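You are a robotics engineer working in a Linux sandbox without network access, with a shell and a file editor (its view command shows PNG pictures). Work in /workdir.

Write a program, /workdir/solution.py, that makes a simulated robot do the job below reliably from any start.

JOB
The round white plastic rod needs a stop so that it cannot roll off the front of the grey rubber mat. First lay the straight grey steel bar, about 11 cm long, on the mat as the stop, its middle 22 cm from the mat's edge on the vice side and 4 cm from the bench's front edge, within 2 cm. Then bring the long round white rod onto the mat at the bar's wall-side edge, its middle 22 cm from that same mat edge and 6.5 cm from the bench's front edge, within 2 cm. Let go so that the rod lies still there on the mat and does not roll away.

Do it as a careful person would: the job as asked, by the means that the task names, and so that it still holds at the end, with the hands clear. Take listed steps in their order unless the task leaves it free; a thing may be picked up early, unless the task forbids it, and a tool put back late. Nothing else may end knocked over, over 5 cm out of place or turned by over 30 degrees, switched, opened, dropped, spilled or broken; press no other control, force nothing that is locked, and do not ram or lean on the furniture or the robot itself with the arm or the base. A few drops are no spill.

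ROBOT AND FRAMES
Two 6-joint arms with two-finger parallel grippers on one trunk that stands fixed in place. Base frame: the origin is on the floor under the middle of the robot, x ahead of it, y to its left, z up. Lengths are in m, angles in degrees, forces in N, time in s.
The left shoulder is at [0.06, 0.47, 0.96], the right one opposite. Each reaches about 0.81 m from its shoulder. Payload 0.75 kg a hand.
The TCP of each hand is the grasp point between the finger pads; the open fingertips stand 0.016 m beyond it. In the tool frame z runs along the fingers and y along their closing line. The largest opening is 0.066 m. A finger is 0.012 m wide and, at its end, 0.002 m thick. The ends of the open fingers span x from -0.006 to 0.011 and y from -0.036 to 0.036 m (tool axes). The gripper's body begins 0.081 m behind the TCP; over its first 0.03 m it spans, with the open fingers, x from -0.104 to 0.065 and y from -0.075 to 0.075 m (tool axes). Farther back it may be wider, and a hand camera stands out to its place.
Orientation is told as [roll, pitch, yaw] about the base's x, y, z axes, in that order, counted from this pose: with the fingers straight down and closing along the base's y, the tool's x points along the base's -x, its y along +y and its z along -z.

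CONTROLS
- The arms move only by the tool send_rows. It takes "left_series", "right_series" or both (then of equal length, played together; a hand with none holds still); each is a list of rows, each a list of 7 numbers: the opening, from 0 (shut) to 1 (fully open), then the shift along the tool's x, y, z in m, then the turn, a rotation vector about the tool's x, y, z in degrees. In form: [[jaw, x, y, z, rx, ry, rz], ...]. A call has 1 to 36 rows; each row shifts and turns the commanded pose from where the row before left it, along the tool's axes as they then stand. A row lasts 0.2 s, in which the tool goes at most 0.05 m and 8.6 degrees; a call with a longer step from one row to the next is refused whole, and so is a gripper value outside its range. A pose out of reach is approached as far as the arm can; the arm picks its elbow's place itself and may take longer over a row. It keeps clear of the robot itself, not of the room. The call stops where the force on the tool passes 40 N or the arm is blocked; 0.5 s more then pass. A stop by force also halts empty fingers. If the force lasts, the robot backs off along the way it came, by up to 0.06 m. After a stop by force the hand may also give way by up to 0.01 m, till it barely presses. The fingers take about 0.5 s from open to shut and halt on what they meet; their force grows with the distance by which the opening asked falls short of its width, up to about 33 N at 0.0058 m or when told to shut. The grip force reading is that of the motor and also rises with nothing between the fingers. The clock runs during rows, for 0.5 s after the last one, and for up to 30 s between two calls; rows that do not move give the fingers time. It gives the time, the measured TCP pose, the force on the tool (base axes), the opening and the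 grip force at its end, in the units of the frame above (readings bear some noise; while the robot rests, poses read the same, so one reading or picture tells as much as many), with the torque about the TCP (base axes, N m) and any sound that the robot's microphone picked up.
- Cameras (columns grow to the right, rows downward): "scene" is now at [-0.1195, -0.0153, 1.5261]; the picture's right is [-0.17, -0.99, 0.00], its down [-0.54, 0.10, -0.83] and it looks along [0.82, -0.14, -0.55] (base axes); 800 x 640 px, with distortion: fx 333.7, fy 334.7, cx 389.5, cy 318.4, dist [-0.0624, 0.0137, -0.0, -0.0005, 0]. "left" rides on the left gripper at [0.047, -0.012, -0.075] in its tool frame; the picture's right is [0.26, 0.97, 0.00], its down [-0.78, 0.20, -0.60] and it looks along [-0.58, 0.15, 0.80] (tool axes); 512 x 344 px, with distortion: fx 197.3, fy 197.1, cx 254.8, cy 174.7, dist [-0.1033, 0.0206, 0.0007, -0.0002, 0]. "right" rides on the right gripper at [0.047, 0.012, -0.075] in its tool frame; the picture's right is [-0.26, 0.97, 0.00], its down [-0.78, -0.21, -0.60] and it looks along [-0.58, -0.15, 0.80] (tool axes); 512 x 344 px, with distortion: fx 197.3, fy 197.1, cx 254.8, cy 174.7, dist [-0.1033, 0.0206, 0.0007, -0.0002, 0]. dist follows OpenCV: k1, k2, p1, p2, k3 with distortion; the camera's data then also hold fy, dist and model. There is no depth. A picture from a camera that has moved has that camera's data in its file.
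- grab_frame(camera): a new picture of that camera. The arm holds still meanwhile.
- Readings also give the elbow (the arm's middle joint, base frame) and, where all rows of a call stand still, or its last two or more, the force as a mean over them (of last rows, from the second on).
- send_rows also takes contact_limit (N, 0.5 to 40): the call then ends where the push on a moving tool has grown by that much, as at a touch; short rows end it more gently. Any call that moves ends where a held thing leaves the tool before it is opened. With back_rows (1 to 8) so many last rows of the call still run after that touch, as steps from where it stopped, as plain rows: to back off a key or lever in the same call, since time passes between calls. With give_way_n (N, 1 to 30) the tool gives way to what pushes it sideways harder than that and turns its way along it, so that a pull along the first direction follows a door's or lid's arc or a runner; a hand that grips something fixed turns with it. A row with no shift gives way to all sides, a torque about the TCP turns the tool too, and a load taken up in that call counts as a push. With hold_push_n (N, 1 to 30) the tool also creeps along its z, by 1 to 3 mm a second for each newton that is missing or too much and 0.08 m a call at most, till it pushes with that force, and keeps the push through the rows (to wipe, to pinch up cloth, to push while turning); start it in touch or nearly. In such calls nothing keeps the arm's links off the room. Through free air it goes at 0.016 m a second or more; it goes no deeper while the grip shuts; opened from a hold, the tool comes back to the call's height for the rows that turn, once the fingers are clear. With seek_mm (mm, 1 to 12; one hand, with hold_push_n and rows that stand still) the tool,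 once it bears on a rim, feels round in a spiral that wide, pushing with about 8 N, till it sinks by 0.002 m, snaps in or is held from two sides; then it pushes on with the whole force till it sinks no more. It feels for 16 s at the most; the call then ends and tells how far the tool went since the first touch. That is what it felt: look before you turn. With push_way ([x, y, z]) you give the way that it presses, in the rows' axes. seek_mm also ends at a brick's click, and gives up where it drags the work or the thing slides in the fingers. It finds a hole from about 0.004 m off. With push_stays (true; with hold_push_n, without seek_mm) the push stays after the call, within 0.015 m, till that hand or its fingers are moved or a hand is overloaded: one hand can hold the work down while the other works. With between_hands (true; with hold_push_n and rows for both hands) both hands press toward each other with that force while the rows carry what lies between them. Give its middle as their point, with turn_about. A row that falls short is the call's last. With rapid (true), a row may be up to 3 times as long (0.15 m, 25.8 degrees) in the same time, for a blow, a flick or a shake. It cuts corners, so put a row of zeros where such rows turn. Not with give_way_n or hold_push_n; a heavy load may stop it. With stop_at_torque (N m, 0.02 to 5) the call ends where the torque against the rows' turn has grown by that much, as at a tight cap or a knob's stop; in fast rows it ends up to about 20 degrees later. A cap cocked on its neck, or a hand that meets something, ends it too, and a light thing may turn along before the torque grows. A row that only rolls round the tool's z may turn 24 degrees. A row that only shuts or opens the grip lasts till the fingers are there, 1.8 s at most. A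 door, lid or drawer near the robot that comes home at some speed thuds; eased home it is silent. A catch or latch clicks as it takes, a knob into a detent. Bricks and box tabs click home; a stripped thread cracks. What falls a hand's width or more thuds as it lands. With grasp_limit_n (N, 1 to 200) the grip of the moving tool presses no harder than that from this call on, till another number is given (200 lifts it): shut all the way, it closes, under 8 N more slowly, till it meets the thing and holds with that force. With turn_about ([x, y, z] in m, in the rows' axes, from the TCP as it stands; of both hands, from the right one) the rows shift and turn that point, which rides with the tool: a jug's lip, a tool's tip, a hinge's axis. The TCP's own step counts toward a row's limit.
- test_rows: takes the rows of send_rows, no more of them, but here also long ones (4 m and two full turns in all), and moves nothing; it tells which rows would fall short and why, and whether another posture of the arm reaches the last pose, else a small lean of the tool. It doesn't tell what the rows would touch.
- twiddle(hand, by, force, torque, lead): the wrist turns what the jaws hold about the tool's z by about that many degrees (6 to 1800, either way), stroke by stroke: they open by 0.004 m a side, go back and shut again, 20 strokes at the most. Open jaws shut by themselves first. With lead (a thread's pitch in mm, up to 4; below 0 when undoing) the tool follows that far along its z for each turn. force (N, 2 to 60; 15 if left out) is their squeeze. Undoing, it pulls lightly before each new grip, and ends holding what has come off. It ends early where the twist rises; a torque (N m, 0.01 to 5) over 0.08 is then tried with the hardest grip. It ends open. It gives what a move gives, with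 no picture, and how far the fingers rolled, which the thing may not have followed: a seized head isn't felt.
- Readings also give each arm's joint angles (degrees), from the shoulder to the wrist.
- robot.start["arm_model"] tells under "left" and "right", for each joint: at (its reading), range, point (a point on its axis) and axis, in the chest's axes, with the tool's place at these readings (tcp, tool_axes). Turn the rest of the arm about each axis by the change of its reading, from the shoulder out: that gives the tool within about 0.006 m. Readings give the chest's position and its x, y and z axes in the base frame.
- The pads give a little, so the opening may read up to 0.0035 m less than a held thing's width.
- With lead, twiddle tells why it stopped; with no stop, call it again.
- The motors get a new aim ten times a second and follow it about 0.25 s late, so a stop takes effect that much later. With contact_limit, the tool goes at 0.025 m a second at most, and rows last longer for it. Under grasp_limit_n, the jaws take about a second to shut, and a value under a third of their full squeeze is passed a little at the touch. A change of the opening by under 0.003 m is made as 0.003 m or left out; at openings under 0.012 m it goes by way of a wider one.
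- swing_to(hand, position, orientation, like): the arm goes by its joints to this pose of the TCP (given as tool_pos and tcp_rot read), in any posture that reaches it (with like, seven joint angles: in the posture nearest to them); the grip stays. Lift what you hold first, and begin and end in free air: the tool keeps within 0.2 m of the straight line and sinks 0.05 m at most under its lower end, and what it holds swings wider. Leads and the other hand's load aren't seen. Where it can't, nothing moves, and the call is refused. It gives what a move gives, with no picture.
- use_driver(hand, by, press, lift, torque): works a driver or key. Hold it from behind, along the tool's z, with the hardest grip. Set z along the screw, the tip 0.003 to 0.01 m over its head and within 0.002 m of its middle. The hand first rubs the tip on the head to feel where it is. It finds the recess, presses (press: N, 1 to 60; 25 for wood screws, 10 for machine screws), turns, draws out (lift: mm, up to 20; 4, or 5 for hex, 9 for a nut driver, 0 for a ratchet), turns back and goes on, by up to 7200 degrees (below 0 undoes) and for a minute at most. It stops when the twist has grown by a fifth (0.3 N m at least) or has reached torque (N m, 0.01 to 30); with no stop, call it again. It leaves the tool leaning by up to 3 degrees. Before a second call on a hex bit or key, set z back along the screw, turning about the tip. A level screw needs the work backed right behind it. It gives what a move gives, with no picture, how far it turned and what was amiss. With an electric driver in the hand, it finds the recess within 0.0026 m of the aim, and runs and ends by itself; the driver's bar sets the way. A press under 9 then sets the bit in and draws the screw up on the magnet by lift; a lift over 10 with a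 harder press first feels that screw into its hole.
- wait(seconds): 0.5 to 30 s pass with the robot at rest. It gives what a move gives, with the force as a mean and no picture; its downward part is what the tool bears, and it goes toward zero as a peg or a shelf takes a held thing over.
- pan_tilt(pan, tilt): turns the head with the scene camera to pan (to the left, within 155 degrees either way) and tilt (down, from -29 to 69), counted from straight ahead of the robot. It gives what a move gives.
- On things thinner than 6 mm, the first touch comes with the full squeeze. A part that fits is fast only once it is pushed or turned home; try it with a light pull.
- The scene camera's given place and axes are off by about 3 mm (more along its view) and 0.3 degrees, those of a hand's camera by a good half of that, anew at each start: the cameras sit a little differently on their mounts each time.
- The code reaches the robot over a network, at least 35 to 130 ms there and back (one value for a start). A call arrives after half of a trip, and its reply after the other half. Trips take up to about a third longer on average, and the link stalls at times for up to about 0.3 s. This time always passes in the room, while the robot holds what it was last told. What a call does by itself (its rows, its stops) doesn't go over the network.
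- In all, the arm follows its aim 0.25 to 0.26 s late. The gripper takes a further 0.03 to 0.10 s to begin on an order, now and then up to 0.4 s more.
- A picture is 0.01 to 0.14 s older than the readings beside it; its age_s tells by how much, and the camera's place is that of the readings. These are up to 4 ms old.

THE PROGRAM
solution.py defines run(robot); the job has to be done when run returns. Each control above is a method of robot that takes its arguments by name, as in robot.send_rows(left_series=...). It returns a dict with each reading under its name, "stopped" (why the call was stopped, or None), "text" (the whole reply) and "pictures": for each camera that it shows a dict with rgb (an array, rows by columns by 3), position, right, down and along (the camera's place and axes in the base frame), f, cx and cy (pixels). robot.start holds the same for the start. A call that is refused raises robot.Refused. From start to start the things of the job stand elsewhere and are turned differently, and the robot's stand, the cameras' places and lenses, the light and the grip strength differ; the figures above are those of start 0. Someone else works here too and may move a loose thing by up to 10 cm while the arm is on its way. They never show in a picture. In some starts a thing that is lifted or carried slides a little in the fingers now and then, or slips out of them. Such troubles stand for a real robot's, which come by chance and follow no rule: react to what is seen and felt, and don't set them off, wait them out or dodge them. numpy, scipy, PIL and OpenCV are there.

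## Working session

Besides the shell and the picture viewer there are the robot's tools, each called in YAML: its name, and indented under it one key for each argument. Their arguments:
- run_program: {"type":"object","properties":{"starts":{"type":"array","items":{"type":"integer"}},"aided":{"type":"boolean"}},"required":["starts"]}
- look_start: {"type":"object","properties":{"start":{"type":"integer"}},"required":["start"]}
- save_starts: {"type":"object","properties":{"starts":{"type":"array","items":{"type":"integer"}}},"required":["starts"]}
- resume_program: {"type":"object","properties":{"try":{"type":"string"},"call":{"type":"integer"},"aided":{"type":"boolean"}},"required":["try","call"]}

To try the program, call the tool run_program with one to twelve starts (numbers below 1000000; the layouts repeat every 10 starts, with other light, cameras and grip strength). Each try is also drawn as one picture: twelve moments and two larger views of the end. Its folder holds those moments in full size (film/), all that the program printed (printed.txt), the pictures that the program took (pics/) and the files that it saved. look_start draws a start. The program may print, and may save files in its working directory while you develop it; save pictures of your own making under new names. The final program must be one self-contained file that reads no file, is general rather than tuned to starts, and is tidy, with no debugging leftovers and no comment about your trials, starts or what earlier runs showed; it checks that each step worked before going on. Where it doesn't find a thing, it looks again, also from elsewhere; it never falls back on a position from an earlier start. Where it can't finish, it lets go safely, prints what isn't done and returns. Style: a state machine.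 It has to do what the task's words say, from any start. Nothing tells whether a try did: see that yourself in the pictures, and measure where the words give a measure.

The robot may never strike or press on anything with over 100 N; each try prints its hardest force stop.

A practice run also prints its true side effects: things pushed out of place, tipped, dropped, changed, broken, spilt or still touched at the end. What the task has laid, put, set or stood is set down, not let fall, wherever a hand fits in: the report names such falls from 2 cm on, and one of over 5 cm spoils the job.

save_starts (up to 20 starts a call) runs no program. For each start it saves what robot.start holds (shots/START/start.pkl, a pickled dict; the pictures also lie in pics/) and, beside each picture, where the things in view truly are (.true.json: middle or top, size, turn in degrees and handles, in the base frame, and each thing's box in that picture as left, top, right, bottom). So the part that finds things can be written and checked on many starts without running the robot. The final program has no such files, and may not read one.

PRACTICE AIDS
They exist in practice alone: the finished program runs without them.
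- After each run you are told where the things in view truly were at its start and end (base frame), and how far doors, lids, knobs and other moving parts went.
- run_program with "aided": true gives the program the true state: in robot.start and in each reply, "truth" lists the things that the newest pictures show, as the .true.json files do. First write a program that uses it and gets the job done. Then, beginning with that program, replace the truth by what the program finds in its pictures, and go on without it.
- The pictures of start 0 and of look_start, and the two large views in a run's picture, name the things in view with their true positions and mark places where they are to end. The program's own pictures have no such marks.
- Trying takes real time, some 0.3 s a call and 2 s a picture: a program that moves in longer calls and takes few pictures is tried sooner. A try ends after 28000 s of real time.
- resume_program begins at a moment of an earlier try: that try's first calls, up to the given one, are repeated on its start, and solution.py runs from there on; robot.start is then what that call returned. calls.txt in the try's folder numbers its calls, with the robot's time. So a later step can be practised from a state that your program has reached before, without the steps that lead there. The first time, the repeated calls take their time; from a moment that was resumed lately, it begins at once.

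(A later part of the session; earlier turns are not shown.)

run_program:
  starts: [90,91,92,93,94,95,96,97,98,99]

```text
start 90: the program ran to its end; ended at 237 s after 162 calls; force stops 0; side effects: none; picture: runs/029_start90/film.png
truly, at the start (base frame, m): tarnished steel bar middle [0.451, 0.075, 0.889], turned -90.0 degrees; rubber bench mat top [0.425, -0.31, 0.888], turned -90.0 degrees; long white rod middle [0.376, 0.1, 0.884], turned -90.0 degrees; air hose coupler middle [0.48, -0.247, 0.908], turned -12.0 degrees; throttle safety catch middle [0.493, -0.187, 0.948], turned to -0.0 degrees (shut 0.0, open 65.0); coupler locking sleeve middle [0.484, -0.226, 0.908], slid to -0.0 (shut 0.0, open 0.005); throttle lever middle [0.501, -0.149, 0.942], turned to -0.0 degrees (shut 0.0, open 10.0); aluminium workpiece middle [0.33, 0.285, 1.023], turned -90.0 degrees; air die grinder middle [0.502, -0.143, 0.912], turned -12.0 degrees; vice jaw middle [0.318, 0.288, 0.955], slid to -0.0004 (shut -0.036, open 0.07); vice handle middle [0.224, 0.288, 0.933], turned to -39.4 degrees (shut 0.0, open 360.0); rubber bench mat middle [0.581, -0.394, 0.884], turned -91.0 degrees; fine buffing disc middle [0.535, 0.007, 0.909], turned -12.0 degrees; grinder spindle middle [0.531, -0.014, 0.909], turned to 0.0 degrees (shut 0.0, open 360.0); lamp power switch middle [0.329, -0.15, 0.767], turned to 14.0 degrees (shut -14.0, open 14.0); vice tommy bar middle [0.221, 0.33, 0.882], slid to -0.0 (shut 0.0, open 0.132)
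truly, at the end (base frame, m): tarnished steel bar middle [0.389, -0.257, 0.897], turned -89.0 degrees; rubber bench mat top [0.425, -0.31, 0.888], turned -90.0 degrees; long white rod middle [0.407, -0.255, 0.892], turned -87.0 degrees; aluminium workpiece middle [0.33, 0.285, 1.023], turned -90.0 degrees; vice jaw middle [0.318, 0.288, 0.955], slid to -0.0004 (shut -0.036, open 0.07); vice handle middle [0.224, 0.288, 0.933], turned to -39.4 degrees (shut 0.0, open 360.0); vice tommy bar middle [0.221, 0.33, 0.882], slid to -0.0 (shut 0.0, open 0.132); air hose coupler middle [0.48, -0.247, 0.908], turned -12.0 degrees; coupler locking sleeve middle [0.484, -0.226, 0.908], slid to -0.0 (shut 0.0, open 0.005); rubber bench mat middle [0.581, -0.394, 0.884], turned -91.0 degrees; throttle safety catch middle [0.493, -0.187, 0.948], turned to -0.0 degrees (shut 0.0, open 65.0); chalk jar lid middle [0.643, 0.321, 0.933], turned -90.0 degrees; throttle lever middle [0.501, -0.149, 0.942], turned to -0.0 degrees (shut 0.0, open 10.0)
truly, parts that move: throttle safety catch turns from 0 (shut) to 65 (open) degrees: -0 at the start, -0 to -0 on the way, -0 at the end; coupler locking sleeve slides from 0 (shut) to 5 (open) mm: -0 at the start, -0 to -0 on the way, -0 at the end; throttle lever turns from 0 (shut) to 10 (open) degrees: -0 at the start, -0 to -0 on the way, -0 at the end; vice jaw slides from -36 (shut) to 70 (open) mm: -0.4 at the start, -0.4 to -0.4 on the way, -0.4 at the end; vice handle turns from 0 (shut) to 360 (open) degrees: -39.4 at the start, -39.4 to -39.4 on the way, -39.4 at the end; grinder spindle turns from 0 (shut) to 360 (open) degrees: 0 at the start, 0 to 0 on the way, 0 at the end; lamp power switch turns from -14 (shut) to 14 (open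) degrees: 14 at the start, 14 to 14 on the way, 14 at the end; vice tommy bar slides from 0 (shut) to 132 (open) mm: -0 at the start, -0 to -0 on the way, -0 at the end
Done: the bar lies on the mat as the stop, and the rod lies still at its wall side.

start 91: the program ran to its end; ended at 202 s after 138 calls; force stops 0; side effects: none; picture: runs/029_start91/film.png
truly, at the start (base frame, m): tarnished steel bar middle [0.423, 0.394, 0.889], turned -90.0 degrees; rubber bench mat top [0.375, 0.04, 0.888], turned -90.0 degrees; long white rod middle [0.323, 0.42, 0.884], turned -90.0 degrees; air hose coupler middle [0.43, 0.103, 0.908], turned -12.0 degrees; coupler locking sleeve middle [0.434, 0.124, 0.908], slid to -0.0 (shut 0.0, open 0.005); throttle safety catch middle [0.443, 0.163, 0.948], turned to -0.0 degrees (shut 0.0, open 65.0); throttle lever middle [0.451, 0.201, 0.942], turned to -0.0 degrees (shut 0.0, open 10.0); rubber bench mat middle [0.53, -0.045, 0.884], turned -91.0 degrees; air die grinder middle [0.452, 0.206, 0.912], turned -12.0 degrees; grinder spindle middle [0.481, 0.336, 0.909], turned to 0.0 degrees (shut 0.0, open 360.0); fine buffing disc middle [0.485, 0.357, 0.909], turned -12.0 degrees; lamp power switch middle [0.279, 0.2, 0.767], turned to 14.0 degrees (shut -14.0, open 14.0); aluminium workpiece middle [0.28, 0.635, 1.023], turned -90.0 degrees; broad file middle [0.635, -0.157, 0.896], turned -88.0 degrees; vice jaw middle [0.269, 0.638, 0.955], slid to -0.0004 (shut -0.036, open 0.07); oil bottle nozzle cap middle [0.643, 0.238, 1.03], turned -90.0 degrees
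truly, at the end (base frame, m): tarnished steel bar middle [0.345, 0.101, 0.897], turned -89.0 degrees; rubber bench mat top [0.375, 0.04, 0.888], turned -90.0 degrees; long white rod middle [0.363, 0.096, 0.892], turned -89.0 degrees; aluminium workpiece middle [0.28, 0.635, 1.023], turned -90.0 degrees; vice jaw middle [0.269, 0.638, 0.955], slid to -0.0004 (shut -0.036, open 0.07); vice handle middle [0.174, 0.638, 0.933], turned to -39.4 degrees (shut 0.0, open 360.0); fine buffing disc middle [0.485, 0.357, 0.909], turned -12.0 degrees; grinder spindle middle [0.481, 0.336, 0.909], turned to 0.0 degrees (shut 0.0, open 360.0); rag can lid middle [0.6, 0.539, 1.064], turned -90.0 degrees; vice tommy bar middle [0.172, 0.68, 0.882], slid to -0.0 (shut 0.0, open 0.132); stainless rag can middle [0.6, 0.539, 0.971], turned -90.0 degrees; throttle lever middle [0.451, 0.201, 0.942], turned to -0.0 degrees (shut 0.0, open 10.0); air die grinder middle [0.452, 0.206, 0.912], turned -12.0 degrees; air hose middle [0.586, -0.411, 0.905]; throttle safety catch middle [0.443, 0.163, 0.948], turned to -0.0 degrees (shut 0.0, open 65.0); steel bushing middle [0.575, 0.338, 0.888], turned -90.0 degrees
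truly, parts that move: coupler locking sleeve slides from 0 (shut) to 5 (open) mm: -0 at the start, -0 to -0 on the way, -0 at the end; throttle safety catch turns from 0 (shut) to 65 (open) degrees: -0 at the start, -0 to -0 on the way, -0 at the end; throttle lever turns from 0 (shut) to 10 (open) degrees: -0 at the start, -0 to -0 on the way, -0 at the end; grinder spindle turns from 0 (shut) to 360 (open) degrees: 0 at the start, 0 to 0 on the way, 0 at the end; lamp power switch turns from -14 (shut) to 14 (open) degrees: 14 at the start, 14 to 14 on the way, 14 at the end; vice jaw slides from -36 (shut) to 70 (open) mm: -0.4 at the start, -0.4 to -0.4 on the way, -0.4 at the end; vice handle turns from 0 (shut) to 360 (open) degrees: -39.4 at the start, -39.4 to -39.4 on the way, -39.4 at the end; vice tommy bar slides from 0 (shut) to 132 (open) mm: -0 at the start, -0 to -0 on the way, -0 at the end
APPROACH: the hand's camera does not find the steel bar where it was
Done: the bar lies on the mat as the stop, and the rod lies still at its wall side.

start 92: the program ran to its end; ended at 255 s after 176 calls; force stops 0; side effects: none; picture: runs/029_start92/film.png
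truly, at the start (base frame, m): tarnished steel bar middle [0.46, 0.351, 0.889], turned -90.0 degrees; rubber bench mat top [0.425, -0.01, 0.888], turned -90.0 degrees; long white rod middle [0.386, 0.403, 0.884], turned -90.0 degrees; aluminium workpiece middle [0.33, 0.585, 1.023], turned -90.0 degrees; air hose middle [0.636, -0.461, 0.905]; vice jaw middle [0.318, 0.588, 0.955], slid to -0.0004 (shut -0.036, open 0.07); vice handle middle [0.224, 0.588, 0.933], turned to -39.4 degrees (shut 0.0, open 360.0); red shop rag middle [0.667, -0.575, 0.891], its own corners [[0.568, -0.574, 0.882], [0.614, -0.6, 0.881], [0.766, -0.657, 0.883], [0.724, -0.462, 0.881]], 52% lying open; vice tommy bar middle [0.221, 0.63, 0.882], slid to -0.0 (shut 0.0, open 0.132); fine buffing disc middle [0.535, 0.307, 0.909], turned -12.0 degrees; grinder spindle middle [0.531, 0.286, 0.909], turned to 0.0 degrees (shut 0.0, open 360.0); rag can lid middle [0.65, 0.49, 1.064], turned -90.0 degrees; throttle lever middle [0.501, 0.151, 0.942], turned to -0.0 degrees (shut 0.0, open 10.0); air die grinder middle [0.502, 0.157, 0.912], turned -12.0 degrees; rubber bench mat middle [0.581, -0.094, 0.884], turned -91.0 degrees
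truly, at the end (base frame, m): tarnished steel bar middle [0.389, 0.049, 0.897], turned -89.0 degrees; rubber bench mat top [0.425, -0.01, 0.888], turned -90.0 degrees; long white rod middle [0.408, 0.047, 0.892], turned -89.0 degrees; aluminium workpiece middle [0.33, 0.585, 1.023], turned -90.0 degrees; vice jaw middle [0.318, 0.588, 0.955], slid to -0.0004 (shut -0.036, open 0.07); vice handle middle [0.224, 0.588, 0.933], turned to -39.4 degrees (shut 0.0, open 360.0); vice tommy bar middle [0.221, 0.63, 0.882], slid to -0.0 (shut 0.0, open 0.132); rag can lid middle [0.65, 0.49, 1.064], turned -90.0 degrees; fine buffing disc middle [0.535, 0.307, 0.909], turned -12.0 degrees; grinder spindle middle [0.531, 0.286, 0.909], turned to 0.0 degrees (shut 0.0, open 360.0); stainless rag can middle [0.65, 0.49, 0.971], turned -90.0 degrees; air hose middle [0.636, -0.461, 0.905]; throttle lever middle [0.501, 0.151, 0.942], turned to -0.0 degrees (shut 0.0, open 10.0); air die grinder middle [0.502, 0.157, 0.912], turned -12.0 degrees; chalk jar lid middle [0.643, 0.621, 0.933], turned -90.0 degrees
truly, parts that move: vice jaw slides from -36 (shut) to 70 (open) mm: -0.4 at the start, -0.4 to -0.4 on the way, -0.4 at the end; vice handle turns from 0 (shut) to 360 (open) degrees: -39.4 at the start, -39.4 to -39.4 on the way, -39.4 at the end; vice tommy bar slides from 0 (shut) to 132 (open) mm: -0 at the start, -0 to -0 on the way, -0 at the end; grinder spindle turns from 0 (shut) to 360 (open) degrees: 0 at the start, 0 to 0 on the way, 0 at the end; throttle lever turns from 0 (shut) to 10 (open) degrees: -0 at the start, -0 to -0 on the way, -0 at the end; throttle safety catch turns from 0 (shut) to 65 (open) degrees: -0 at the start, -0 to -0 on the way, -0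 at the end; coupler locking sleeve slides from 0 (shut) to 5 (open) mm: -0 at the start, -0 to -0 on the way, -0 at the end; lamp power switch turns from -14 (shut) to 14 (open) degrees: 14 at the start, 14 to 14 on the way, 14 at the end
APPROACH: the hand's camera does not find the steel bar where it was
Done: the bar lies on the mat as the stop, and the rod lies still at its wall side.

start 93: the program ran to its end; ended at 214 s after 154 calls; force stops 0; side effects: none; picture: runs/029_start93/film.png
truly, at the start (base frame, m): tarnished steel bar middle [0.402, 0.396, 0.889], turned -90.0 degrees; rubber bench mat top [0.375, 0.04, 0.888], turned -90.0 degrees; long white rod middle [0.319, 0.405, 0.884], turned -90.0 degrees; air hose middle [0.586, -0.411, 0.905]; aluminium workpiece middle [0.28, 0.635, 1.023], turned -90.0 degrees; fine buffing disc middle [0.485, 0.357, 0.909], turned -12.0 degrees; red shop rag middle [0.617, -0.525, 0.891], its own corners [[0.518, -0.524, 0.882], [0.564, -0.55, 0.881], [0.716, -0.607, 0.883], [0.674, -0.412, 0.881]], 52% lying open; grinder spindle middle [0.481, 0.336, 0.909], turned to 0.0 degrees (shut 0.0, open 360.0); vice jaw middle [0.268, 0.638, 0.955], slid to -0.0004 (shut -0.036, open 0.07); rag can lid middle [0.599, 0.54, 1.064], turned -90.0 degrees; throttle lever middle [0.451, 0.201, 0.942], turned to -0.0 degrees (shut 0.0, open 10.0); air die grinder middle [0.452, 0.207, 0.912], turned -12.0 degrees; vice handle middle [0.174, 0.638, 0.933], turned to -39.4 degrees (shut 0.0, open 360.0); stainless rag can middle [0.599, 0.54, 0.971], turned -90.0 degrees; steel bushing middle [0.575, 0.338, 0.888], turned -90.0 degrees; oil bottle nozzle cap middle [0.643, 0.238, 1.03], turned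 -90.0 degrees
truly, at the end (base frame, m): tarnished steel bar middle [0.342, 0.104, 0.897], turned -89.0 degrees; rubber bench mat top [0.375, 0.04, 0.888], turned -90.0 degrees; long white rod middle [0.363, 0.097, 0.892], turned -88.0 degrees; aluminium workpiece middle [0.28, 0.635, 1.023], turned -90.0 degrees; vice jaw middle [0.268, 0.638, 0.955], slid to -0.0004 (shut -0.036, open 0.07); vice handle middle [0.174, 0.638, 0.933], turned to -39.4 degrees (shut 0.0, open 360.0); fine buffing disc middle [0.485, 0.357, 0.909], turned -12.0 degrees; grinder spindle middle [0.481, 0.336, 0.909], turned to 0.0 degrees (shut 0.0, open 360.0); rag can lid middle [0.599, 0.54, 1.064], turned -90.0 degrees; vice tommy bar middle [0.171, 0.68, 0.882], slid to -0.0 (shut 0.0, open 0.132); throttle lever middle [0.451, 0.201, 0.942], turned to -0.0 degrees (shut 0.0, open 10.0); stainless rag can middle [0.599, 0.54, 0.971], turned -90.0 degrees; air die grinder middle [0.452, 0.207, 0.912], turned -12.0 degrees; air hose middle [0.586, -0.411, 0.905]; throttle safety catch middle [0.443, 0.163, 0.948], turned to -0.0 degrees (shut 0.0, open 65.0); steel bushing middle [0.575, 0.338, 0.888], turned -90.0 degrees
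truly, parts that move: grinder spindle turns from 0 (shut) to 360 (open) degrees: 0 at the start, 0 to 0 on the way, 0 at the end; vice jaw slides from -36 (shut) to 70 (open) mm: -0.4 at the start, -0.4 to -0.4 on the way, -0.4 at the end; throttle lever turns from 0 (shut) to 10 (open) degrees: -0 at the start, -0 to -0 on the way, -0 at the end; vice handle turns from 0 (shut) to 360 (open) degrees: -39.4 at the start, -39.4 to -39.4 on the way, -39.4 at the end; vice tommy bar slides from 0 (shut) to 132 (open) mm: -0 at the start, -0 to -0 on the way, -0 at the end; throttle safety catch turns from 0 (shut) to 65 (open) degrees: -0 at the start, -0 to -0 on the way, -0 at the end; coupler locking sleeve slides from 0 (shut) to 5 (open) mm: -0 at the start, -0 to -0 on the way, -0 at the end; lamp power switch turns from -14 (shut) to 14 (open) degrees: 14 at the start, 14 to 14 on the way, 14 at the end
CARRY: the left arm was stopped: stopped in row 5 (left hand): the held thing left the tool; the commanded pose is now the measured one
Done: the bar lies on the mat as the stop, and the rod lies still at its wall side.

start 94: the program ran to its end; ended at 344 s after 222 calls; force stops 0; side effects: none; picture: runs/029_start94/film.png
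truly, at the start (base frame, m): tarnished steel bar middle [0.526, 0.238, 0.889], turned -90.0 degrees; rubber bench mat top [0.475, -0.16, 0.888], turned -90.0 degrees; long white rod middle [0.433, 0.232, 0.884], turned -90.0 degrees; aluminium workpiece middle [0.38, 0.435, 1.023], turned -90.0 degrees; throttle safety catch middle [0.543, -0.037, 0.948], turned to -0.0 degrees (shut 0.0, open 65.0); vice jaw middle [0.369, 0.437, 0.955], slid to -0.0004 (shut -0.036, open 0.07); air hose coupler middle [0.53, -0.097, 0.908], turned -12.0 degrees; coupler locking sleeve middle [0.534, -0.076, 0.908], slid to -0.0 (shut 0.0, open 0.005); vice handle middle [0.274, 0.438, 0.933], turned to -39.4 degrees (shut 0.0, open 360.0); throttle lever middle [0.551, 0.001, 0.942], turned to -0.0 degrees (shut 0.0, open 10.0); grinder spindle middle [0.581, 0.136, 0.909], turned to 0.0 degrees (shut 0.0, open 360.0); fine buffing disc middle [0.585, 0.157, 0.909], turned -12.0 degrees; air die grinder middle [0.552, 0.006, 0.912], turned -12.0 degrees; lamp power switch middle [0.379, 0.0, 0.767], turned to 14.0 degrees (shut -14.0, open 14.0); vice tommy bar middle [0.272, 0.48, 0.882], slid to -0.0 (shut 0.0, open 0.132); steel bushing middle [0.675, 0.137, 0.888], turned -90.0 degrees
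truly, at the end (base frame, m): tarnished steel bar middle [0.442, -0.102, 0.897], turned -93.0 degrees; rubber bench mat top [0.475, -0.16, 0.888], turned -90.0 degrees; long white rod middle [0.463, -0.102, 0.892], turned -93.0 degrees; aluminium workpiece middle [0.38, 0.435, 1.023], turned -90.0 degrees; vice jaw middle [0.369, 0.437, 0.955], slid to -0.0004 (shut -0.036, open 0.07); vice handle middle [0.274, 0.438, 0.933], turned to -39.4 degrees (shut 0.0, open 360.0); vice tommy bar middle [0.272, 0.48, 0.882], slid to -0.0 (shut 0.0, open 0.132); rag can lid middle [0.7, 0.339, 1.064], turned -90.0 degrees
truly, parts that move: throttle safety catch turns from 0 (shut) to 65 (open) degrees: -0 at the start, -0 to -0 on the way, -0 at the end; vice jaw slides from -36 (shut) to 70 (open) mm: -0.4 at the start, -0.4 to -0.4 on the way, -0.4 at the end; coupler locking sleeve slides from 0 (shut) to 5 (open) mm: -0 at the start, -0 to -0 on the way, -0 at the end; vice handle turns from 0 (shut) to 360 (open) degrees: -39.4 at the start, -39.4 to -39.4 on the way, -39.4 at the end; throttle lever turns from 0 (shut) to 10 (open) degrees: -0 at the start, -0 to -0 on the way, -0 at the end; grinder spindle turns from 0 (shut) to 360 (open) degrees: 0 at the start, 0 to 0 on the way, 0 at the end; lamp power switch turns from -14 (shut) to 14 (open) degrees: 14 at the start, 14 to 14 on the way, 14 at the end; vice tommy bar slides from 0 (shut) to 132 (open) mm: -0 at the start, -0 to -0 on the way, -0 at the end
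APPROACH: the hand's camera does not find the steel bar where it was
Done: the bar lies on the mat as the stop, and the rod lies still at its wall side.

start 95: the program ran to its end; ended at 269 s after 186 calls; force stops 0; side effects: none; picture: runs/029_start95/film.png
truly, at the start (base frame, m): tarnished steel bar middle [0.48, 0.384, 0.889], turned -90.0 degrees; rubber bench mat top [0.425, -0.01, 0.888], turned -90.0 degrees; long white rod middle [0.369, 0.405, 0.884], turned -90.0 degrees; air hose middle [0.636, -0.461, 0.905]; aluminium workpiece middle [0.33, 0.585, 1.023], turned -90.0 degrees; red shop rag middle [0.667, -0.575, 0.891], its own corners [[0.568, -0.574, 0.882], [0.614, -0.6, 0.881], [0.766, -0.657, 0.883], [0.724, -0.462, 0.881]], 52% lying open; vice jaw middle [0.318, 0.588, 0.955], slid to -0.0004 (shut -0.036, open 0.07); vice handle middle [0.224, 0.588, 0.933], turned to -39.4 degrees (shut 0.0, open 360.0); grinder spindle middle [0.531, 0.286, 0.909], turned to 0.0 degrees (shut 0.0, open 360.0); fine buffing disc middle [0.535, 0.307, 0.909], turned -12.0 degrees; throttle lever middle [0.501, 0.151, 0.942], turned to -0.0 degrees (shut 0.0, open 10.0); air die grinder middle [0.502, 0.157, 0.912], turned -12.0 degrees; rag can lid middle [0.65, 0.49, 1.064], turned -90.0 degrees; vice tommy bar middle [0.221, 0.63, 0.882], slid to -0.0 (shut 0.0, open 0.132); coupler locking sleeve middle [0.484, 0.074, 0.908], slid to -0.0 (shut 0.0, open 0.005); air hose coupler middle [0.48, 0.053, 0.908], turned -12.0 degrees
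truly, at the end (base frame, m): tarnished steel bar middle [0.394, 0.05, 0.897], turned -90.0 degrees; rubber bench mat top [0.425, -0.01, 0.888], turned -90.0 degrees; long white rod middle [0.419, 0.048, 0.892], turned -89.0 degrees; aluminium workpiece middle [0.33, 0.585, 1.023], turned -90.0 degrees; vice jaw middle [0.318, 0.588, 0.955], slid to -0.0004 (shut -0.036, open 0.07); vice handle middle [0.224, 0.588, 0.933], turned to -39.4 degrees (shut 0.0, open 360.0); vice tommy bar middle [0.221, 0.63, 0.882], slid to -0.0 (shut 0.0, open 0.132); rag can lid middle [0.65, 0.49, 1.064], turned -90.0 degrees; fine buffing disc middle [0.535, 0.307, 0.909], turned -12.0 degrees; grinder spindle middle [0.531, 0.286, 0.909], turned to 0.0 degrees (shut 0.0, open 360.0); stainless rag can middle [0.65, 0.49, 0.971], turned -90.0 degrees; air hose middle [0.636, -0.461, 0.905]; throttle lever middle [0.501, 0.151, 0.942], turned to -0.0 degrees (shut 0.0, open 10.0); chalk jar lid middle [0.643, 0.621, 0.933], turned -90.0 degrees; air die grinder middle [0.502, 0.157, 0.912], turned -12.0 degrees
truly, parts that move: vice jaw slides from -36 (shut) to 70 (open) mm: -0.4 at the start, -0.4 to -0.4 on the way, -0.4 at the end; vice handle turns from 0 (shut) to 360 (open) degrees: -39.4 at the start, -39.4 to -39.4 on the way, -39.4 at the end; grinder spindle turns from 0 (shut) to 360 (open) degrees: 0 at the start, 0 to 0 on the way, 0 at the end; throttle lever turns from 0 (shut) to 10 (open) degrees: -0 at the start, -0 to -0 on the way, -0 at the end; vice tommy bar slides from 0 (shut) to 132 (open) mm: -0 at the start, -0 to -0 on the way, -0 at the end; coupler locking sleeve slides from 0 (shut) to 5 (open) mm: -0 at the start, -0 to -0 on the way, -0 at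 the end; throttle safety catch turns from 0 (shut) to 65 (open) degrees: -0 at the start, -0 to -0 on the way, -0 at the end; lamp power switch turns from -14 (shut) to 14 (open) degrees: 14 at the start, 14 to 14 on the way, 14 at the end
CARRY: the left arm was stopped: stopped in row 5 (left hand): the held thing left the tool; the commanded pose is now the measured one
Done: the bar lies on the mat as the stop, and the rod lies still at its wall side.

start 96: the program ran to its end; ended at 290 s after 195 calls; force stops 0; side effects: none; picture: runs/029_start96/film.png
truly, at the start (base frame, m): tarnished steel bar middle [0.51, 0.093, 0.889], turned -90.0 degrees; rubber bench mat top [0.475, -0.26, 0.888], turned -90.0 degrees; long white rod middle [0.445, 0.113, 0.884], turned -90.0 degrees; aluminium workpiece middle [0.38, 0.335, 1.023], turned -90.0 degrees; vice jaw middle [0.368, 0.338, 0.955], slid to -0.0004 (shut -0.036, open 0.07); throttle safety catch middle [0.543, -0.137, 0.948], turned to -0.0 degrees (shut 0.0, open 65.0); vice handle middle [0.274, 0.338, 0.933], turned to -39.4 degrees (shut 0.0, open 360.0); air hose coupler middle [0.53, -0.197, 0.908], turned -12.0 degrees; coupler locking sleeve middle [0.534, -0.176, 0.908], slid to -0.0 (shut 0.0, open 0.005); throttle lever middle [0.551, -0.099, 0.942], turned to -0.0 degrees (shut 0.0, open 10.0); air die grinder middle [0.552, -0.093, 0.912], turned -12.0 degrees; lamp power switch middle [0.379, -0.1, 0.767], turned to 14.0 degrees (shut -14.0, open 14.0); fine buffing disc middle [0.585, 0.057, 0.909], turned -12.0 degrees; grinder spindle middle [0.581, 0.036, 0.909], turned to 0.0 degrees (shut 0.0, open 360.0); vice tommy bar middle [0.271, 0.38, 0.882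], slid to -0.0 (shut 0.0, open 0.132); rag can lid middle [0.7, 0.24, 1.064], turned -90.0 degrees
truly, at the end (base frame, m): tarnished steel bar middle [0.443, -0.202, 0.897], turned -90.0 degrees; rubber bench mat top [0.475, -0.26, 0.888], turned -90.0 degrees; long white rod middle [0.459, -0.202, 0.892], turned -91.0 degrees; aluminium workpiece middle [0.38, 0.335, 1.023], turned -90.0 degrees; vice jaw middle [0.368, 0.338, 0.955], slid to -0.0004 (shut -0.036, open 0.07); vice handle middle [0.274, 0.338, 0.933], turned to -39.4 degrees (shut 0.0, open 360.0); vice tommy bar middle [0.271, 0.38, 0.882], slid to -0.0 (shut 0.0, open 0.132); air hose coupler middle [0.53, -0.197, 0.908], turned -12.0 degrees
truly, parts that move: vice jaw slides from -36 (shut) to 70 (open) mm: -0.4 at the start, -0.4 to -0.4 on the way, -0.4 at the end; throttle safety catch turns from 0 (shut) to 65 (open) degrees: -0 at the start, -0 to -0 on the way, -0 at the end; vice handle turns from 0 (shut) to 360 (open) degrees: -39.4 at the start, -39.4 to -39.4 on the way, -39.4 at the end; coupler locking sleeve slides from 0 (shut) to 5 (open) mm: -0 at the start, -0 to -0 on the way, -0 at the end; throttle lever turns from 0 (shut) to 10 (open) degrees: -0 at the start, -0 to -0 on the way, -0 at the end; lamp power switch turns from -14 (shut) to 14 (open) degrees: 14 at the start, 14 to 14 on the way, 14 at the end; grinder spindle turns from 0 (shut) to 360 (open) degrees: 0 at the start, 0 to 0 on the way, 0 at the end; vice tommy bar slides from 0 (shut) to 132 (open) mm: -0 at the start, -0 to -0 on the way, -0 at the end
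CARRY: the left arm was stopped: stopped in row 5 (left hand): the held thing left the tool; the commanded pose is now the measured one
Done: the bar lies on the mat as the stop, and the rod lies still at its wall side.

start 97: the program ran to its end; ended at 304 s after 215 calls; force stops 2, the hardest at 42 N; side effects: none; picture: runs/029_start97/film.png
truly, at the start (base frame, m): tarnished steel bar middle [0.351, 0.471, 0.889], turned -90.0 degrees; rubber bench mat top [0.325, 0.04, 0.888], turned -90.0 degrees; long white rod middle [0.281, 0.452, 0.884], turned -90.0 degrees; air hose middle [0.536, -0.411, 0.905]; red shop rag middle [0.567, -0.525, 0.891], its own corners [[0.468, -0.524, 0.882], [0.514, -0.55, 0.881], [0.666, -0.607, 0.883], [0.624, -0.412, 0.881]], 52% lying open; fine buffing disc middle [0.435, 0.357, 0.909], turned -12.0 degrees; grinder spindle middle [0.431, 0.336, 0.909], turned to 0.0 degrees (shut 0.0, open 360.0); aluminium workpiece middle [0.23, 0.635, 1.023], turned -90.0 degrees; throttle lever middle [0.401, 0.201, 0.942], turned to -0.0 degrees (shut 0.0, open 10.0); vice jaw middle [0.218, 0.638, 0.955], slid to -0.0004 (shut -0.036, open 0.07); air die grinder middle [0.402, 0.207, 0.912], turned -12.0 degrees; rag can lid middle [0.549, 0.54, 1.064], turned -90.0 degrees; steel bushing middle [0.525, 0.338, 0.888], turned -90.0 degrees; stainless rag can middle [0.549, 0.54, 0.971], turned -90.0 degrees; vice handle middle [0.124, 0.638, 0.933], turned to -39.4 degrees (shut 0.0, open 360.0); coupler locking sleeve middle [0.384, 0.124, 0.908], slid to -0.0 (shut 0.0, open 0.005)
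truly, at the end (base frame, m): tarnished steel bar middle [0.295, 0.096, 0.897], turned -90.0 degrees; rubber bench mat top [0.325, 0.04, 0.888], turned -90.0 degrees; long white rod middle [0.315, 0.097, 0.892], turned -90.0 degrees; aluminium workpiece middle [0.23, 0.635, 1.023], turned -90.0 degrees; vice jaw middle [0.218, 0.638, 0.955], slid to -0.0004 (shut -0.036, open 0.07); rag can lid middle [0.549, 0.54, 1.064], turned -90.0 degrees; fine buffing disc middle [0.435, 0.357, 0.909], turned -12.0 degrees; grinder spindle middle [0.431, 0.336, 0.909], turned to 0.0 degrees (shut 0.0, open 360.0); vice handle middle [0.124, 0.638, 0.933], turned to -39.4 degrees (shut 0.0, open 360.0); stainless rag can middle [0.549, 0.54, 0.971], turned -90.0 degrees; air hose middle [0.536, -0.411, 0.905]; throttle lever middle [0.401, 0.201, 0.942], turned to -0.0 degrees (shut 0.0, open 10.0); air die grinder middle [0.402, 0.207, 0.912], turned -12.0 degrees; vice tommy bar middle [0.121, 0.68, 0.882], slid to -0.0 (shut 0.0, open 0.132); steel bushing middle [0.525, 0.338, 0.888], turned -90.0 degrees; throttle safety catch middle [0.393, 0.163, 0.948], turned to -0.0 degrees (shut 0.0, open 65.0)
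truly, parts that move: grinder spindle turns from 0 (shut) to 360 (open) degrees: 0 at the start, 0 to 0 on the way, 0 at the end; throttle lever turns from 0 (shut) to 10 (open) degrees: -0 at the start, -0 to -0 on the way, -0 at the end; vice jaw slides from -36 (shut) to 70 (open) mm: -0.4 at the start, -0.4 to -0.4 on the way, -0.4 at the end; vice handle turns from 0 (shut) to 360 (open) degrees: -39.4 at the start, -39.4 to -39.4 on the way, -39.4 at the end; coupler locking sleeve slides from 0 (shut) to 5 (open) mm: -0 at the start, -0 to -0 on the way, -0 at the end; vice tommy bar slides from 0 (shut) to 132 (open) mm: -0 at the start, -0 to -0 on the way, -0 at the end; throttle safety catch turns from 0 (shut) to 65 (open) degrees: -0 at the start, -0 to -0 on the way, -0 at the end; lamp power switch turns from -14 (shut) to 14 (open) degrees: 14 at the start, 14 to 14 on the way, 14 at the end
GRASP: the left arm was stopped: stopped in row 3 (left hand): the force on the tool passed its limit at 41 N (the readings are from after the stop); the commanded pose is now the measured one
GRASP: the left arm was stopped: stopped in row 3 (left hand): the force on the tool passed its limit at 42 N (the readings are from after the stop); the commanded pose is now the measured one
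Done: the bar lies on the mat as the stop, and the rod lies still at its wall side.

start 98: the program ran to its end; ended at 336 s after 226 calls; force stops 0; side effects: none; picture: runs/029_start98/film.png
truly, at the start (base frame, m): tarnished steel bar middle [0.45, 0.152, 0.889], turned -90.0 degrees; rubber bench mat top [0.475, -0.26, 0.888], turned -90.0 degrees; long white rod middle [0.42, 0.109, 0.884], turned -90.0 degrees; aluminium workpiece middle [0.38, 0.335, 1.023], turned -90.0 degrees; vice jaw middle [0.368, 0.338, 0.955], slid to -0.0004 (shut -0.036, open 0.07); vice handle middle [0.274, 0.338, 0.933], turned to -39.4 degrees (shut 0.0, open 360.0); vice tommy bar middle [0.271, 0.38, 0.882], slid to -0.0 (shut 0.0, open 0.132); throttle safety catch middle [0.543, -0.137, 0.948], turned to -0.0 degrees (shut 0.0, open 65.0); air hose coupler middle [0.53, -0.197, 0.908], turned -12.0 degrees; coupler locking sleeve middle [0.534, -0.176, 0.908], slid to -0.0 (shut 0.0, open 0.005); throttle lever middle [0.551, -0.099, 0.942], turned to -0.0 degrees (shut 0.0, open 10.0); fine buffing disc middle [0.585, 0.057, 0.909], turned -12.0 degrees; rag can lid middle [0.7, 0.24, 1.064], turned -90.0 degrees; air die grinder middle [0.552, -0.093, 0.912], turned -12.0 degrees; grinder spindle middle [0.581, 0.036, 0.909], turned to 0.0 degrees (shut 0.0, open 360.0); stainless rag can middle [0.7, 0.24, 0.971], turned -90.0 degrees
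truly, at the end (base frame, m): tarnished steel bar middle [0.438, -0.2, 0.897], turned -92.0 degrees; rubber bench mat top [0.475, -0.26, 0.888], turned -90.0 degrees; long white rod middle [0.459, -0.198, 0.892], turned -93.0 degrees; aluminium workpiece middle [0.38, 0.335, 1.023], turned -90.0 degrees; vice jaw middle [0.368, 0.338, 0.955], slid to -0.0004 (shut -0.036, open 0.07); vice handle middle [0.274, 0.338, 0.933], turned to -39.4 degrees (shut 0.0, open 360.0); vice tommy bar middle [0.271, 0.38, 0.882], slid to -0.0 (shut 0.0, open 0.132); air hose coupler middle [0.53, -0.197, 0.908], turned -12.0 degrees
truly, parts that move: vice jaw slides from -36 (shut) to 70 (open) mm: -0.4 at the start, -0.4 to -0.4 on the way, -0.4 at the end; vice handle turns from 0 (shut) to 360 (open) degrees: -39.4 at the start, -39.4 to -39.4 on the way, -39.4 at the end; vice tommy bar slides from 0 (shut) to 132 (open) mm: -0 at the start, -0 to -0 on the way, -0 at the end; throttle safety catch turns from 0 (shut) to 65 (open) degrees: -0 at the start, -0 to -0 on the way, -0 at the end; coupler locking sleeve slides from 0 (shut) to 5 (open) mm: -0 at the start, -0 to -0 on the way, -0 at the end; throttle lever turns from 0 (shut) to 10 (open) degrees: -0 at the start, -0 to -0 on the way, -0 at the end; grinder spindle turns from 0 (shut) to 360 (open) degrees: 0 at the start, 0 to 0 on the way, 0 at the end; lamp power switch turns from -14 (shut) to 14 (open) degrees: 14 at the start, 14 to 14 on the way, 14 at the end
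CARRY: the left arm was stopped: stopped in row 7 (left hand): the held thing left the tool; the commanded pose is now the measured one
Done: the bar lies on the mat as the stop, and the rod lies still at its wall side.

start 99: the program ran to its end; ended at 347 s after 222 calls; force stops 1, the hardest at 40 N; side effects: none; picture: runs/029_start99/film.png
truly, at the start (base frame, m): tarnished steel bar middle [0.528, 0.048, 0.889], turned -90.0 degrees; rubber bench mat top [0.475, -0.36, 0.888], turned -90.0 degrees; long white rod middle [0.447, 0.036, 0.884], turned -90.0 degrees; aluminium workpiece middle [0.38, 0.235, 1.023], turned -90.0 degrees; vice jaw middle [0.368, 0.237, 0.955], slid to -0.0004 (shut -0.036, open 0.07); vice handle middle [0.274, 0.238, 0.933], turned to -39.4 degrees (shut 0.0, open 360.0); vice tommy bar middle [0.271, 0.28, 0.882], slid to -0.0 (shut 0.0, open 0.132); throttle safety catch middle [0.543, -0.237, 0.948], turned to -0.0 degrees (shut 0.0, open 65.0); fine buffing disc middle [0.585, -0.043, 0.909], turned -12.0 degrees; throttle lever middle [0.551, -0.199, 0.942], turned to -0.0 degrees (shut 0.0, open 10.0); rag can lid middle [0.7, 0.139, 1.064], turned -90.0 degrees; grinder spindle middle [0.581, -0.064, 0.909], turned to 0.0 degrees (shut 0.0, open 360.0); coupler locking sleeve middle [0.534, -0.276, 0.908], slid to -0.0 (shut 0.0, open 0.005); stainless rag can middle [0.7, 0.139, 0.971], turned -90.0 degrees; air hose coupler middle [0.53, -0.297, 0.908], turned -12.0 degrees; air die grinder middle [0.552, -0.194, 0.912], turned -12.0 degrees
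truly, at the end (base frame, m): tarnished steel bar middle [0.444, -0.301, 0.897], turned -92.0 degrees; rubber bench mat top [0.475, -0.36, 0.888], turned -90.0 degrees; long white rod middle [0.462, -0.302, 0.892], turned -92.0 degrees; aluminium workpiece middle [0.38, 0.235, 1.023], turned -90.0 degrees; vice jaw middle [0.368, 0.237, 0.955], slid to -0.0004 (shut -0.036, open 0.07); vice handle middle [0.274, 0.238, 0.933], turned to -39.4 degrees (shut 0.0, open 360.0); vice tommy bar middle [0.271, 0.28, 0.882], slid to -0.0 (shut 0.0, open 0.132); air hose coupler middle [0.53, -0.297, 0.908], turned -12.0 degrees; coupler locking sleeve middle [0.534, -0.276, 0.908], slid to -0.0 (shut 0.0, open 0.005); throttle safety catch middle [0.543, -0.237, 0.948], turned to -0.0 degrees (shut 0.0, open 65.0); throttle lever middle [0.551, -0.199, 0.942], turned to -0.0 degrees (shut 0.0, open 10.0); rubber bench mat middle [0.63, -0.445, 0.884], turned -91.0 degrees
truly, parts that move: vice jaw slides from -36 (shut) to 70 (open) mm: -0.4 at the start, -0.4 to -0.4 on the way, -0.4 at the end; vice handle turns from 0 (shut) to 360 (open) degrees: -39.4 at the start, -39.4 to -39.4 on the way, -39.4 at the end; vice tommy bar slides from 0 (shut) to 132 (open) mm: -0 at the start, -0 to -0 on the way, -0 at the end; throttle safety catch turns from 0 (shut) to 65 (open) degrees: -0 at the start, -0 to -0 on the way, -0 at the end; throttle lever turns from 0 (shut) to 10 (open) degrees: -0 at the start, -0 to -0 on the way, -0 at the end; grinder spindle turns from 0 (shut) to 360 (open) degrees: 0 at the start, 0 to 0 on the way, 0 at the end; coupler locking sleeve slides from 0 (shut) to 5 (open) mm: -0 at the start, -0 to -0 on the way, -0 at the end; lamp power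 switch turns from -14 (shut) to 14 (open) degrees: 14 at the start, 14 to 14 on the way, 14 at the end
CARRY: the left arm was stopped: stopped in row 5 (left hand): the held thing left the tool; the commanded pose is now the measured one
CARRY: the right arm was stopped: stopped in row 4 (right hand): the force on the tool passed its limit at 40 N (the readings are from after the stop); the commanded pose is now the measured one
Done: the bar lies on the mat as the stop, and the rod lies still at its wall side.
```

```bash
cd /workdir && ls && ls runs | tail -15 && cat runs/029_start97/printed.txt | head -80
```

```text
dev
pics
runs
shots
solution.py
src
start0
026_start84
027_start80
027_start82
027_start88
028_start82
029_start90
029_start91
029_start92
029_start93
029_start94
029_start95
029_start96
029_start97
029_start98
029_start99
GRASP: the left arm was stopped: stopped in row 3 (left hand): the force on the tool passed its limit at 41 N (the readings are from after the stop); the commanded pose is now the measured one
GRASP: the left arm was stopped: stopped in row 3 (left hand): the force on the tool passed its limit at 42 N (the readings are from after the stop); the commanded pose is now the measured one
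Done: the bar lies on the mat as the stop, and the rod lies still at its wall side.
```

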